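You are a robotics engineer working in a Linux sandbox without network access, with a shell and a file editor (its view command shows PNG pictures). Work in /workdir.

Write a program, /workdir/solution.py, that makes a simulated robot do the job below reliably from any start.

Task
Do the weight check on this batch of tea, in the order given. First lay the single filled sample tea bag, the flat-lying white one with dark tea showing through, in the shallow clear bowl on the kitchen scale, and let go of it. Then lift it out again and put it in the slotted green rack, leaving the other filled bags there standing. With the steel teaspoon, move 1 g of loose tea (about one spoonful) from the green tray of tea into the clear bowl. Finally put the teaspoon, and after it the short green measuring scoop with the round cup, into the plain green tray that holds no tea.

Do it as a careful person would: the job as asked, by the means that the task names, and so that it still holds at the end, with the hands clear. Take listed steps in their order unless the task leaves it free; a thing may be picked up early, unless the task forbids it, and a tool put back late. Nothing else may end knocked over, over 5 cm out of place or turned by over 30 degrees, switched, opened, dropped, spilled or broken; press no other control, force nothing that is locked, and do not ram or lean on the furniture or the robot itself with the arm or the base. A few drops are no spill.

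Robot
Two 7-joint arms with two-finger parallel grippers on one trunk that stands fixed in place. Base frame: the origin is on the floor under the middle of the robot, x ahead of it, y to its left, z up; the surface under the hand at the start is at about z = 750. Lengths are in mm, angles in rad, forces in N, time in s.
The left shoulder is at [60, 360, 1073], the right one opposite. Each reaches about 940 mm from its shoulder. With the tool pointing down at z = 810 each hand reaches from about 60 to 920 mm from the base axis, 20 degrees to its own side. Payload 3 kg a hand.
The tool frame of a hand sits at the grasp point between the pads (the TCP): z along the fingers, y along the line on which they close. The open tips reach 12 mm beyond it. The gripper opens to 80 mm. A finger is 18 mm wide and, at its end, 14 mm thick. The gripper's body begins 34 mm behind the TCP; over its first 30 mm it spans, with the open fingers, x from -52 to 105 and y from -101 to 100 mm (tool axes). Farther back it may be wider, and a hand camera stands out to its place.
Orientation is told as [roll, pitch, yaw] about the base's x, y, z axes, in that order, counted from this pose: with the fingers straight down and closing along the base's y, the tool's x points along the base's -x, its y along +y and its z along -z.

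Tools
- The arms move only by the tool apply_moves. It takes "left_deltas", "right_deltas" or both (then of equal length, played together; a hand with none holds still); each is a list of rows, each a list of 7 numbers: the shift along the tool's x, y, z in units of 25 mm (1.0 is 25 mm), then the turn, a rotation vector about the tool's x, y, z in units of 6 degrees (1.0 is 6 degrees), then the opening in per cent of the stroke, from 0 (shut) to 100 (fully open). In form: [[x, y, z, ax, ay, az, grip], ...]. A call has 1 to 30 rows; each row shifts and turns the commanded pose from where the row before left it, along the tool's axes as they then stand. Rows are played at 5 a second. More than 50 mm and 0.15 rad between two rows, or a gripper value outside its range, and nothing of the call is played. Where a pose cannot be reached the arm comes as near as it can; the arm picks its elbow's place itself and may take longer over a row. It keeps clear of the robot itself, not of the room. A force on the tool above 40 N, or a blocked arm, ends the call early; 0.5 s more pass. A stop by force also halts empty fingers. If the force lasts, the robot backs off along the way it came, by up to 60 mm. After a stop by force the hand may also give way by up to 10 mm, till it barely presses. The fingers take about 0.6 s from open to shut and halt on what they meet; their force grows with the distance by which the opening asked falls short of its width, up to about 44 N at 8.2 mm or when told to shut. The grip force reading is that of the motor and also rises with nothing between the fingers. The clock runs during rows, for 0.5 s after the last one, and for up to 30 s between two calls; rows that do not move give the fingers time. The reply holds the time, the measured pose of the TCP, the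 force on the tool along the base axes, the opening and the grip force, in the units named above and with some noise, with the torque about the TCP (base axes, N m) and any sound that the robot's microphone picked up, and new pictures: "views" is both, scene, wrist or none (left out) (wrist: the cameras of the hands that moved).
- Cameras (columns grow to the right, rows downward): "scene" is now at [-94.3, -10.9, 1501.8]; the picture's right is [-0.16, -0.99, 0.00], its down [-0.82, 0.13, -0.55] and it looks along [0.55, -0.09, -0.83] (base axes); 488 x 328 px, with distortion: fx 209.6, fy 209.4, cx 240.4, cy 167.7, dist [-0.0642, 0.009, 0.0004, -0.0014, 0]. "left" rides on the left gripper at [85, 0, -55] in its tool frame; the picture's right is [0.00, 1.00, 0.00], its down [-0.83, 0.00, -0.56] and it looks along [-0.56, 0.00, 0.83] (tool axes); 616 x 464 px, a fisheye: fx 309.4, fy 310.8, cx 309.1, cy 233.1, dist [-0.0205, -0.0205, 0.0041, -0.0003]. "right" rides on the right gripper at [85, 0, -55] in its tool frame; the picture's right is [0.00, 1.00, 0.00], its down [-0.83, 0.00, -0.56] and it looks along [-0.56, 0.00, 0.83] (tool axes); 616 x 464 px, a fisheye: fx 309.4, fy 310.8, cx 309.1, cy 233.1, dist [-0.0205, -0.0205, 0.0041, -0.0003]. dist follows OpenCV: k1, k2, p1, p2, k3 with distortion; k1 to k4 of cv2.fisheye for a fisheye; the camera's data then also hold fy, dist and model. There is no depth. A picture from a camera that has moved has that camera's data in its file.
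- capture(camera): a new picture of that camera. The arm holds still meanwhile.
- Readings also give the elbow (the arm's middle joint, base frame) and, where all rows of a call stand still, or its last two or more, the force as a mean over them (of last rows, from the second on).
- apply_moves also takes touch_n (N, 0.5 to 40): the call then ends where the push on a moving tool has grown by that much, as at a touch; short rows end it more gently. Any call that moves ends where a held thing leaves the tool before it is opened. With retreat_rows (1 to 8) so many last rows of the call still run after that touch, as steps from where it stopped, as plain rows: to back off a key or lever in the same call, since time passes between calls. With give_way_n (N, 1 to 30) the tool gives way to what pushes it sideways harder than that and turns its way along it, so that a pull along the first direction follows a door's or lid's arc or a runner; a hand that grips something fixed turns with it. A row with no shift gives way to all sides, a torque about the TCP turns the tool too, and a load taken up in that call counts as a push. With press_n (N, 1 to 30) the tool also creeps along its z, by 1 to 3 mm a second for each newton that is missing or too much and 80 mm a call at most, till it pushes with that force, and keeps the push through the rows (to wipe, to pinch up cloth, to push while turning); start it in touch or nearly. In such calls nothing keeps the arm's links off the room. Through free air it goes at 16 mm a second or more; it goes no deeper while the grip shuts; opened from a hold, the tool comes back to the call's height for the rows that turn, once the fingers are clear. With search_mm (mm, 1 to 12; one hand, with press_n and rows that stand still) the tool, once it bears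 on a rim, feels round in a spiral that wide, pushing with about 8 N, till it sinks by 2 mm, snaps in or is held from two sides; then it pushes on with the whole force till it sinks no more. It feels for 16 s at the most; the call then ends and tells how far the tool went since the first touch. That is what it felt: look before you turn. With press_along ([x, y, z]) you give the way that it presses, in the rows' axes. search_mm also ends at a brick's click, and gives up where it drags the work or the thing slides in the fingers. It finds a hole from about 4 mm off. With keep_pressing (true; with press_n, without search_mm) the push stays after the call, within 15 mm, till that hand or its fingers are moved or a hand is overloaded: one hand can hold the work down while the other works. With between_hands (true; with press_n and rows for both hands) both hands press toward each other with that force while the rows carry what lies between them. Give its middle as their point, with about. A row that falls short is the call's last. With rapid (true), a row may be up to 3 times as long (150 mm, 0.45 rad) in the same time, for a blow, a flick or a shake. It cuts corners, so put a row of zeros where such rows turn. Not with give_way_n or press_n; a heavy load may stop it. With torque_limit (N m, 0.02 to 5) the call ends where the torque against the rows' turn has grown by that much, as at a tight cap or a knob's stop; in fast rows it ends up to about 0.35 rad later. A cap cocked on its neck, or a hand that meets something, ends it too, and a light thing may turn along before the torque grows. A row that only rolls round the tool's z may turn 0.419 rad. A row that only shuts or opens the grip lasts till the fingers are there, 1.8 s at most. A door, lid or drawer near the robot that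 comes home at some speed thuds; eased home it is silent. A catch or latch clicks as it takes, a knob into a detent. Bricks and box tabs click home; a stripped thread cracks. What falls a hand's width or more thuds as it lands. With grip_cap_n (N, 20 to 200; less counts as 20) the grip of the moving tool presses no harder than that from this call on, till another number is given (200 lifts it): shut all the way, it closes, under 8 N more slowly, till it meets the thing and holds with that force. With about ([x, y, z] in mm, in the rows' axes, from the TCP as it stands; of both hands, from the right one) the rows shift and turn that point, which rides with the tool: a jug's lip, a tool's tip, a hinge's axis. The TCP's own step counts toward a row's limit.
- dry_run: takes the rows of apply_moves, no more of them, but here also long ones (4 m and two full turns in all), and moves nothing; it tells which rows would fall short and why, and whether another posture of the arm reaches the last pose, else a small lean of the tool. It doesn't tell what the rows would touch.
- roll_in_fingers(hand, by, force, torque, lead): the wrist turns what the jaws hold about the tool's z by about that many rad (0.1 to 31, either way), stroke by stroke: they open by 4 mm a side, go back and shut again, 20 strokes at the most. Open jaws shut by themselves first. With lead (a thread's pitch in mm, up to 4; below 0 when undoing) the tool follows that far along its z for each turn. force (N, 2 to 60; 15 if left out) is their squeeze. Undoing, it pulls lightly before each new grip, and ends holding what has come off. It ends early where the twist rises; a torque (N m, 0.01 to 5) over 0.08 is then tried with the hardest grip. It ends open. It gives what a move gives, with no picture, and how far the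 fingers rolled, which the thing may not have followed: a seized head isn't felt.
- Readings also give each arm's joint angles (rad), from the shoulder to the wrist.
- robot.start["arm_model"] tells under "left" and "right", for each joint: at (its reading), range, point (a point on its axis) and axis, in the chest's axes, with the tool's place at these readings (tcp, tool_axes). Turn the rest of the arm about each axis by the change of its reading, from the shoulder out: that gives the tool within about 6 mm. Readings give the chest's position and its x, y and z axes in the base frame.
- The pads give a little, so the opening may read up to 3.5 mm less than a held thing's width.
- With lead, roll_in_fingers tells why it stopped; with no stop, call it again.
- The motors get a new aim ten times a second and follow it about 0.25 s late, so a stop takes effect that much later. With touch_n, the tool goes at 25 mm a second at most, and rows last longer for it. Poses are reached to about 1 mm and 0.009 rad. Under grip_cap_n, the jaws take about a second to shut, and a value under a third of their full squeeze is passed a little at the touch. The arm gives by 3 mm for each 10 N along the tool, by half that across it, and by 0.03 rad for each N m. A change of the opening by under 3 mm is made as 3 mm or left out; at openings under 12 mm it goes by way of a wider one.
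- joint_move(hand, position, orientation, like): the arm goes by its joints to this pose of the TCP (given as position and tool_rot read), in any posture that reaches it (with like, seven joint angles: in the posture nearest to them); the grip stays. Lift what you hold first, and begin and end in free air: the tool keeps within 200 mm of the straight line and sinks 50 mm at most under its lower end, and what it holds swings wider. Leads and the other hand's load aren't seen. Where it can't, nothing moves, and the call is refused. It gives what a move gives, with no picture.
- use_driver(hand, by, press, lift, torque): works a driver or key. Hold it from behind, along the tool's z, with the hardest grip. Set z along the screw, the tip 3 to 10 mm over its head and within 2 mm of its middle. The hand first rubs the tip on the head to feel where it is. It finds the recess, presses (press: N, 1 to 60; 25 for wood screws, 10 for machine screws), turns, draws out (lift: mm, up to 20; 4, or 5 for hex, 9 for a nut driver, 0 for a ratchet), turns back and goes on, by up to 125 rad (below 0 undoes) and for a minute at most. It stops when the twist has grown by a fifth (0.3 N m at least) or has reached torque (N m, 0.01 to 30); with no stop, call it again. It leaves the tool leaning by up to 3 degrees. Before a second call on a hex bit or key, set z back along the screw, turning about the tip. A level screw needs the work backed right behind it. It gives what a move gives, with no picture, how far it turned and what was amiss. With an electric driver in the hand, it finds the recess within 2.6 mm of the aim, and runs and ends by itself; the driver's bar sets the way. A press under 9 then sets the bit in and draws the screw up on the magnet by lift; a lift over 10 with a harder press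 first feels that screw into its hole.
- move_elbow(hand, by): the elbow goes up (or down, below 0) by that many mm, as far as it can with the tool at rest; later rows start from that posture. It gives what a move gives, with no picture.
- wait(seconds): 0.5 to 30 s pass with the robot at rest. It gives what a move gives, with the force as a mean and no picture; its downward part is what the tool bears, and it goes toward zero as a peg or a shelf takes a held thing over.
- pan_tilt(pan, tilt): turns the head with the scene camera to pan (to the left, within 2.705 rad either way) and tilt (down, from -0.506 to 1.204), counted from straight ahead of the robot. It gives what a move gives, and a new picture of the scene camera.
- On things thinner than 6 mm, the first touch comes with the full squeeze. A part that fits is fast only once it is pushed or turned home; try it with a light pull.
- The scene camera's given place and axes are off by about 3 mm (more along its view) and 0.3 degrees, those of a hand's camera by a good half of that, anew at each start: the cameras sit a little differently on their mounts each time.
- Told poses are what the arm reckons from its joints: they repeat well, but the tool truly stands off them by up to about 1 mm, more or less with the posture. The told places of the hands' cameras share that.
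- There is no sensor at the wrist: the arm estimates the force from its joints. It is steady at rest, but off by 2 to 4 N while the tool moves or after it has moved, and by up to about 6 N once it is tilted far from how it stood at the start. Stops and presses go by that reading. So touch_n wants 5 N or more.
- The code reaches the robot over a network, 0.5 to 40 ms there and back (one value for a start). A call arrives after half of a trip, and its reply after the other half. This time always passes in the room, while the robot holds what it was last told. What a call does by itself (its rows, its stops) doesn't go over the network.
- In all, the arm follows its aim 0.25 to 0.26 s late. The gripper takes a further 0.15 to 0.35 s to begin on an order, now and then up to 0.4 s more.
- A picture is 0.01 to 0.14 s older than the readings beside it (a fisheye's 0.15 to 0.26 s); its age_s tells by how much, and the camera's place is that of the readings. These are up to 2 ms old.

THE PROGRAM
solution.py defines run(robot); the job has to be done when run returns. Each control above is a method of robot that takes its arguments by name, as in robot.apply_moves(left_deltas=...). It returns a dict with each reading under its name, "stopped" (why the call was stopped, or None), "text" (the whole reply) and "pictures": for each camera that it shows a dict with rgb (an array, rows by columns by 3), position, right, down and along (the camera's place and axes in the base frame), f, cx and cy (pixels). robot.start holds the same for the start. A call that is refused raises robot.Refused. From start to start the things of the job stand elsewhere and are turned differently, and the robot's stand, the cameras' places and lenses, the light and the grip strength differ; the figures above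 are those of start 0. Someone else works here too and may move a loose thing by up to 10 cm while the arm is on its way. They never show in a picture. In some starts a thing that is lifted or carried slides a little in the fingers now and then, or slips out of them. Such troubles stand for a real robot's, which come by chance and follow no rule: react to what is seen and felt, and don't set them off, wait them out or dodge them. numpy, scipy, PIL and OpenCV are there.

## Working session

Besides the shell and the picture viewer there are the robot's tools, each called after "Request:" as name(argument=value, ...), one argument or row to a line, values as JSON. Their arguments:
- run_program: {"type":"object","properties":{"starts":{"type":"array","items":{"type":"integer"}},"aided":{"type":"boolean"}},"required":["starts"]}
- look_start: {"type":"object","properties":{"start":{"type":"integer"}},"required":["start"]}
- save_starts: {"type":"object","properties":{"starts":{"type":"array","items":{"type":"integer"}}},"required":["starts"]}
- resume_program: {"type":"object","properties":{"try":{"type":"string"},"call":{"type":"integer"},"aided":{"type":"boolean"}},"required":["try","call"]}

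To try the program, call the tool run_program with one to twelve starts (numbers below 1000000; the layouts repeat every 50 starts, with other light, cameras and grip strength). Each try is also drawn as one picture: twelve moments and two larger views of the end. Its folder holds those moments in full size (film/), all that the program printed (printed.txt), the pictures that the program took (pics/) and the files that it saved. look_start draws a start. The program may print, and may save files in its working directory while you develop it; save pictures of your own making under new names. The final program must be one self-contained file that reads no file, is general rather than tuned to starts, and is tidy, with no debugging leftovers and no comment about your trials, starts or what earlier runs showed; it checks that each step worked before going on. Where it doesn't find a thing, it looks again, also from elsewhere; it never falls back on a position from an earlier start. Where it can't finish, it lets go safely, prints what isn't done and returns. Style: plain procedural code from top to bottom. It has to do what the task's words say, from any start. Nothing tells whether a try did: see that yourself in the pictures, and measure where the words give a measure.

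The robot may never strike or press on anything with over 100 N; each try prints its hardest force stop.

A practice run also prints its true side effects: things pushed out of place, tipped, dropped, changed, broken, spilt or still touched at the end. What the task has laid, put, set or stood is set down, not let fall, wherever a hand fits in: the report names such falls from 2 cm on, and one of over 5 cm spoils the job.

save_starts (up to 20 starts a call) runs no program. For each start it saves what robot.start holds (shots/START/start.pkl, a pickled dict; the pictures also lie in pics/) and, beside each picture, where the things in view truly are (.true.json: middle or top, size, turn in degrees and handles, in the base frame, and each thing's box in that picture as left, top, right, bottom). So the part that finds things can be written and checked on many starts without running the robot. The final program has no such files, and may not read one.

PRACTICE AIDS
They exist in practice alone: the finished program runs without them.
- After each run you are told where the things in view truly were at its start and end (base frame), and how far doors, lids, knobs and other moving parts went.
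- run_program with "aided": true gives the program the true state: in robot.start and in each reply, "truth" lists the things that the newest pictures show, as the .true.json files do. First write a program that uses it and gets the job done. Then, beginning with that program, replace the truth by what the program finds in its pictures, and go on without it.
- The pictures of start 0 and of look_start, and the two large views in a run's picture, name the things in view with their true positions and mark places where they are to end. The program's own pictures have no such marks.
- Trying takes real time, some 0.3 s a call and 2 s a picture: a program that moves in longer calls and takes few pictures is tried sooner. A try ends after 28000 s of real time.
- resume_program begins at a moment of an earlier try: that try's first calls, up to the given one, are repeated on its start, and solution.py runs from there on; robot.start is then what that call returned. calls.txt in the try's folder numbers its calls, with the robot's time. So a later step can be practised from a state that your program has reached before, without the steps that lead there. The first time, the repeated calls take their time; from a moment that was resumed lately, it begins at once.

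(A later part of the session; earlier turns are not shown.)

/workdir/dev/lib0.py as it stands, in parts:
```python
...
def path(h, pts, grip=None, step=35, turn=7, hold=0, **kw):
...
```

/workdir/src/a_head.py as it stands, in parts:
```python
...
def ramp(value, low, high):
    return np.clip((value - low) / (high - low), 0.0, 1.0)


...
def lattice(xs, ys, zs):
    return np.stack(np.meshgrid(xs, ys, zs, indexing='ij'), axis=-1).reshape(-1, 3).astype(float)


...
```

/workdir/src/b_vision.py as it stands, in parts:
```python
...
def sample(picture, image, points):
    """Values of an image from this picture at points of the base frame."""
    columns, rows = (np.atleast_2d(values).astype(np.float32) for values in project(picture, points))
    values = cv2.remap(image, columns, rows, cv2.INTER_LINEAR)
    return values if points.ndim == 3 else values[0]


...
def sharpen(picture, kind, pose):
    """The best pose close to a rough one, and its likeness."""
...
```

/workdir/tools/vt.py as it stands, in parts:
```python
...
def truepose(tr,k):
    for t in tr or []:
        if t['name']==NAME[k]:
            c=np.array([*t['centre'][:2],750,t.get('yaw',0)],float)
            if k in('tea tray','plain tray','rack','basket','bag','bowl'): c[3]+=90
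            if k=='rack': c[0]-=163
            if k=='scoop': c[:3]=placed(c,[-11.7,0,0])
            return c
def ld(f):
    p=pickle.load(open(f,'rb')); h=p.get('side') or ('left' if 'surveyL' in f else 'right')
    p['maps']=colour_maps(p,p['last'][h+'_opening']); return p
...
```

View /workdir/view/a.png

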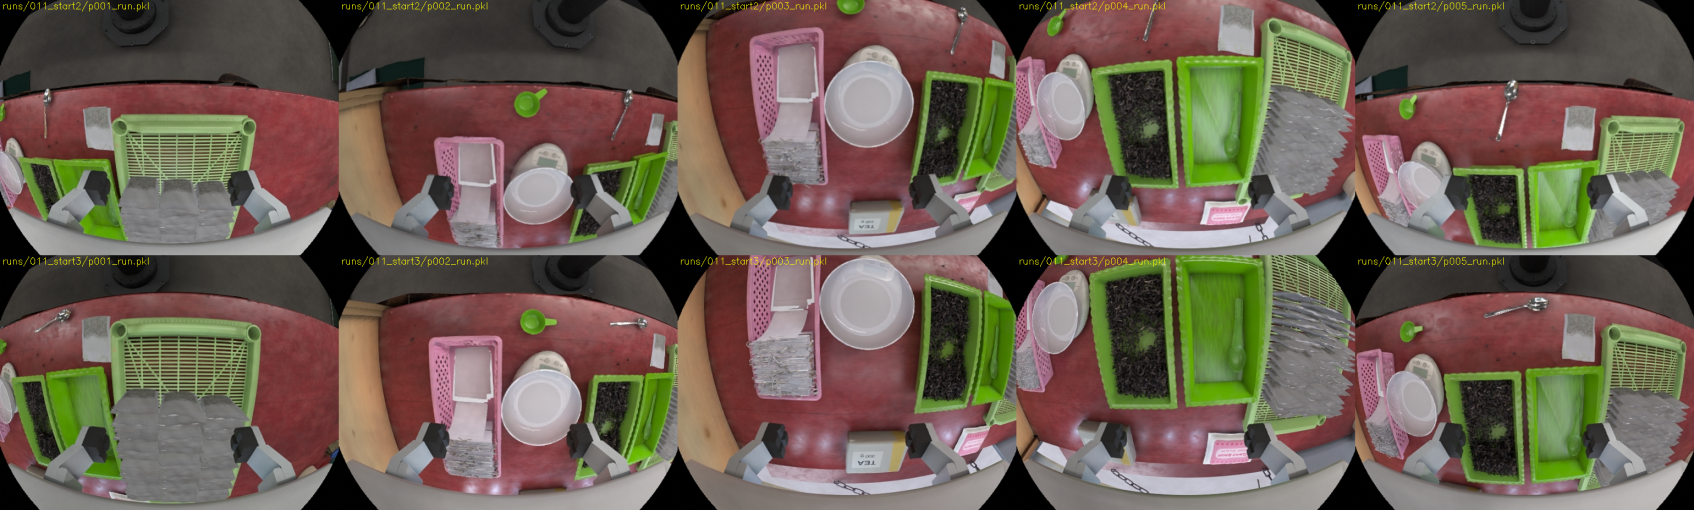

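```bash
cd /workdir && cat > tools/cnt.py <<'EOF'
import sys; sys.path.insert(0,'tools')
from vt import *
def tea_area(picture, bowl):
    steps = np.arange(-76, 76.1, 0.5)
    points = lattice(steps, steps, [0]).reshape(len(steps), len(steps), 3)
    radius = np.hypot(points[..., 0], points[..., 1])
    points[..., 2] = np.interp(radius, [45, 60, 70, 79], [37, 44, 55, 70])
    light = sample(picture, picture['rgb'].mean(axis=2).astype(np.float32), points + bowl[:3])
    blank = cv2.medianBlur(cv2.morphologyEx(light, cv2.MORPH_CLOSE, np.ones((45, 45))).astype(np.uint8), 21) + 1.0
    dark = ramp(light / blank, 0.85, 0.4)
    return light, dark, radius
ims=[]
for f in sys.argv[1:]:
    p=ld(f); b=truepose(p['truth'],'bowl'); b,sc=sharpen(p,'bowl',b)
    light,dark,r=tea_area(p,b); ok=(r<68)&(np.arange(-76,76.1,.5)[None,:]<50)
    A=(dark*ok).sum()/4
    im=np.repeat(light[...,None],3,2).astype(np.uint8); im[...,2]=np.where(ok,im[...,2],0)
    cv2.putText(im,'%s %.0f'%(f[-21:-4],A),(2,14),0,0.5,(0,0,255),1); ims.append(im)
while len(ims)%6: ims.append(ims[0]*0)
cv2.imwrite('view/a.png',np.vstack([np.hstack(ims[i:i+6]) for i in range(0,len(ims),6)]))
EOF
python3 tools/cnt.py runs/009_start1/p{09,12,17,18,19,22,26,27,28,29}*.pkl runs/009_start4/p{09,12,13,16,17,18,19,22,24,25,26,27,28,29}*.pkl
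```

```text
(no output)
```

View /workdir/view/a.png

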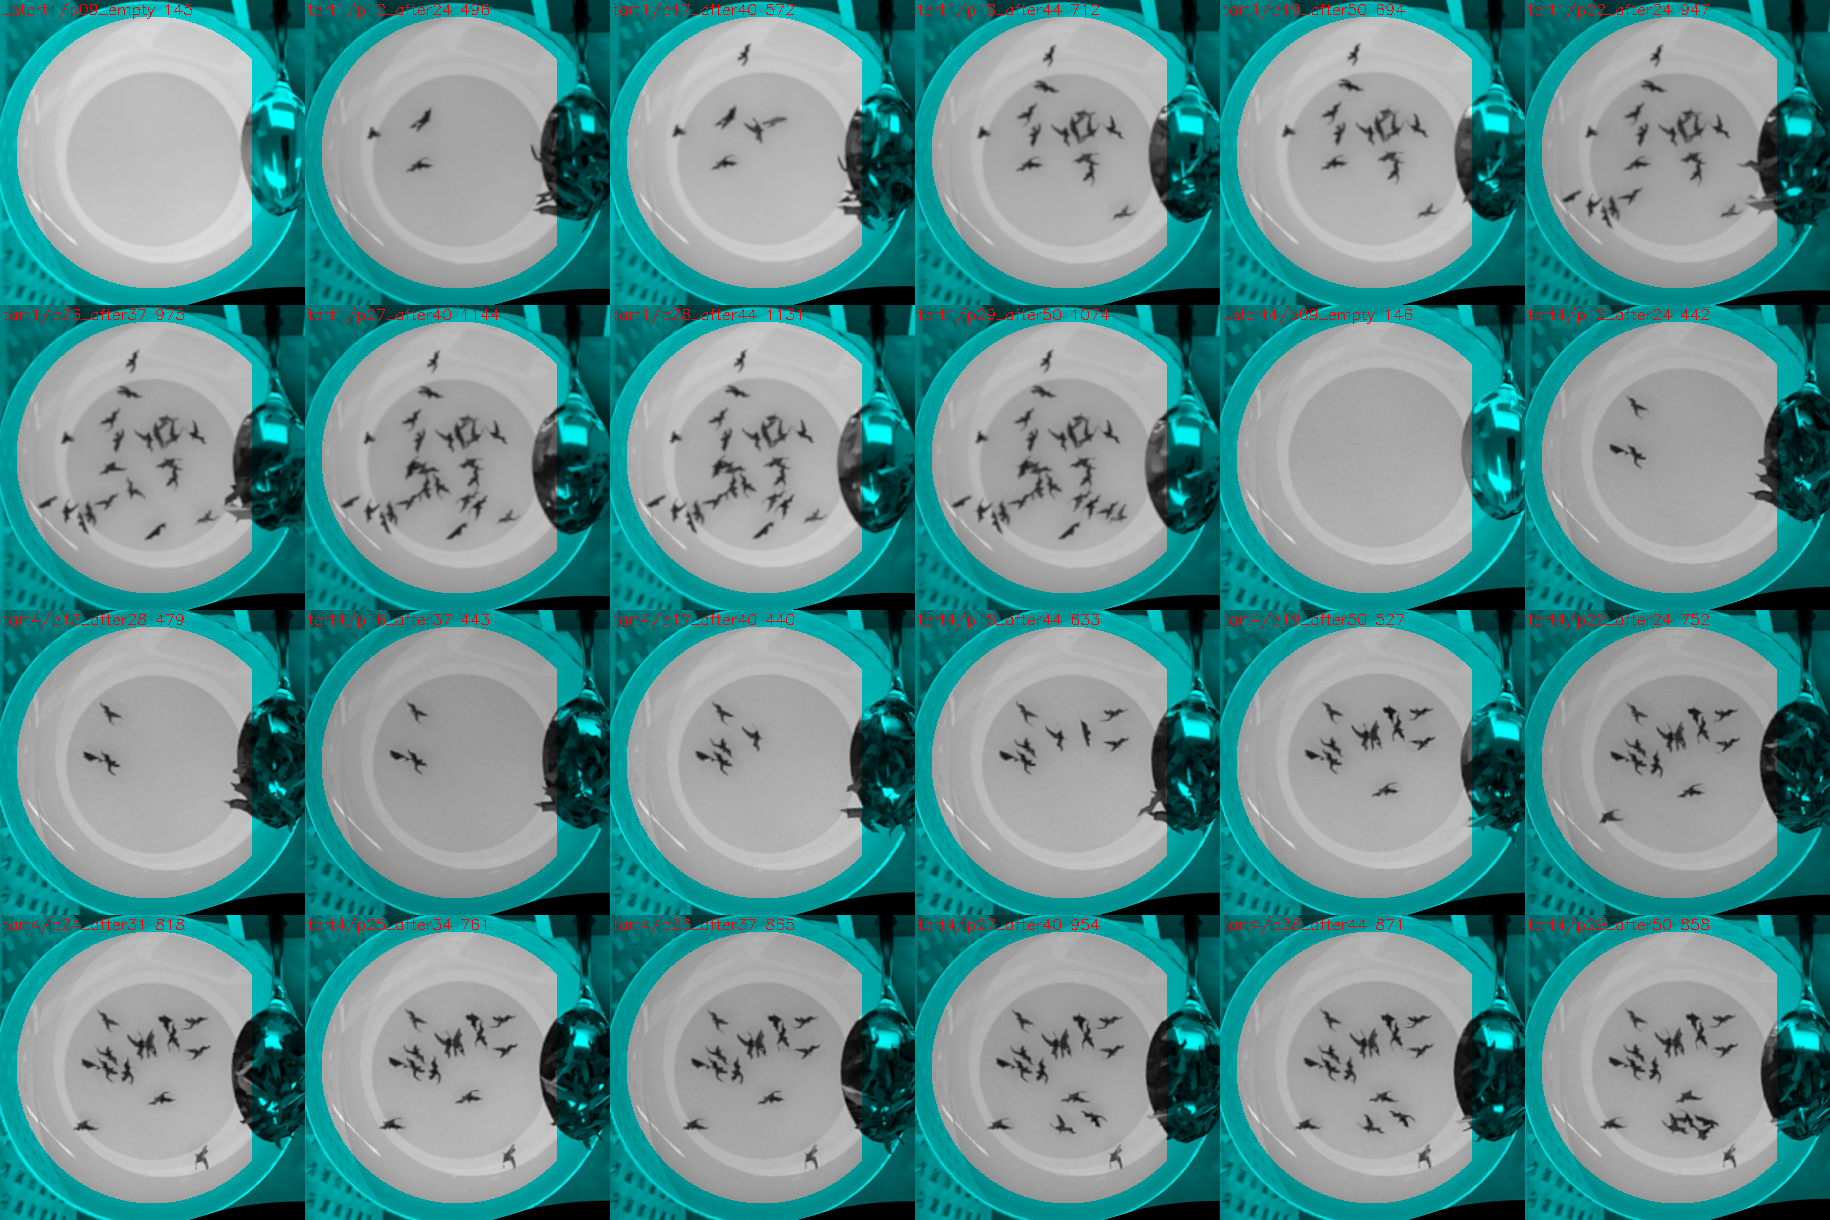

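```bash
cd /workdir && python3 - <<'EOF'
import sys; sys.path.insert(0,'tools'); sys.argv=['x']
src=open('tools/cnt.py').read().split('ims=[]')[0]; exec(src)
for f in ['1/p12_after24','1/p17_after40','1/p18_after44','1/p22_after24','1/p29_after50','4/p12_after24','4/p17_after40','4/p18_after44','4/p19_after50','4/p24_after31','4/p27_after40','4/p29_after50']:
    p=ld(f'runs/009_start{f}.pkl'); b=truepose(p['truth'],'bowl'); b,sc=sharpen(p,'bowl',b)
    light,dark,r=tea_area(p,b)
    n,lab,st,ce=cv2.connectedComponentsWithStats((dark>0.1).astype(np.uint8))
    out=[int(dark[lab==i].sum()/4) for i in range(1,n) if r[lab==i].max()<72 and ce[i][0]<230]
    print(f,sorted(o for o in out if o>3),sum(out))
EOF
```

```text
1/p12_after24 [17, 25, 34] 76
1/p17_after40 [17, 17, 20, 25, 31, 34] 144
1/p18_after44 [16, 17, 20, 24, 25, 25, 26, 28, 51, 106] 338
1/p22_after24 [15, 15, 20, 22, 22, 24, 25, 25, 25, 26, 28, 48, 51, 104] 450
1/p29_after50 [15, 16, 21, 22, 22, 22, 24, 25, 25, 25, 26, 27, 48, 72, 103, 136] 629
4/p12_after24 [23, 49] 72
4/p17_after40 [25, 27, 31, 52] 135
4/p18_after44 [22, 24, 24, 26, 28, 31, 51] 206
4/p19_after50 [23, 24, 24, 26, 27, 51, 56, 77] 308
4/p24_after31 [23, 24, 24, 24, 26, 26, 27, 31, 48, 55, 74] 382
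4/p27_after40 [23, 23, 23, 24, 27, 27, 27, 28, 30, 30, 49, 54, 75] 440
4/p29_after50 [23, 23, 23, 24, 26, 28, 29, 30, 51, 55, 76, 127] 515
```

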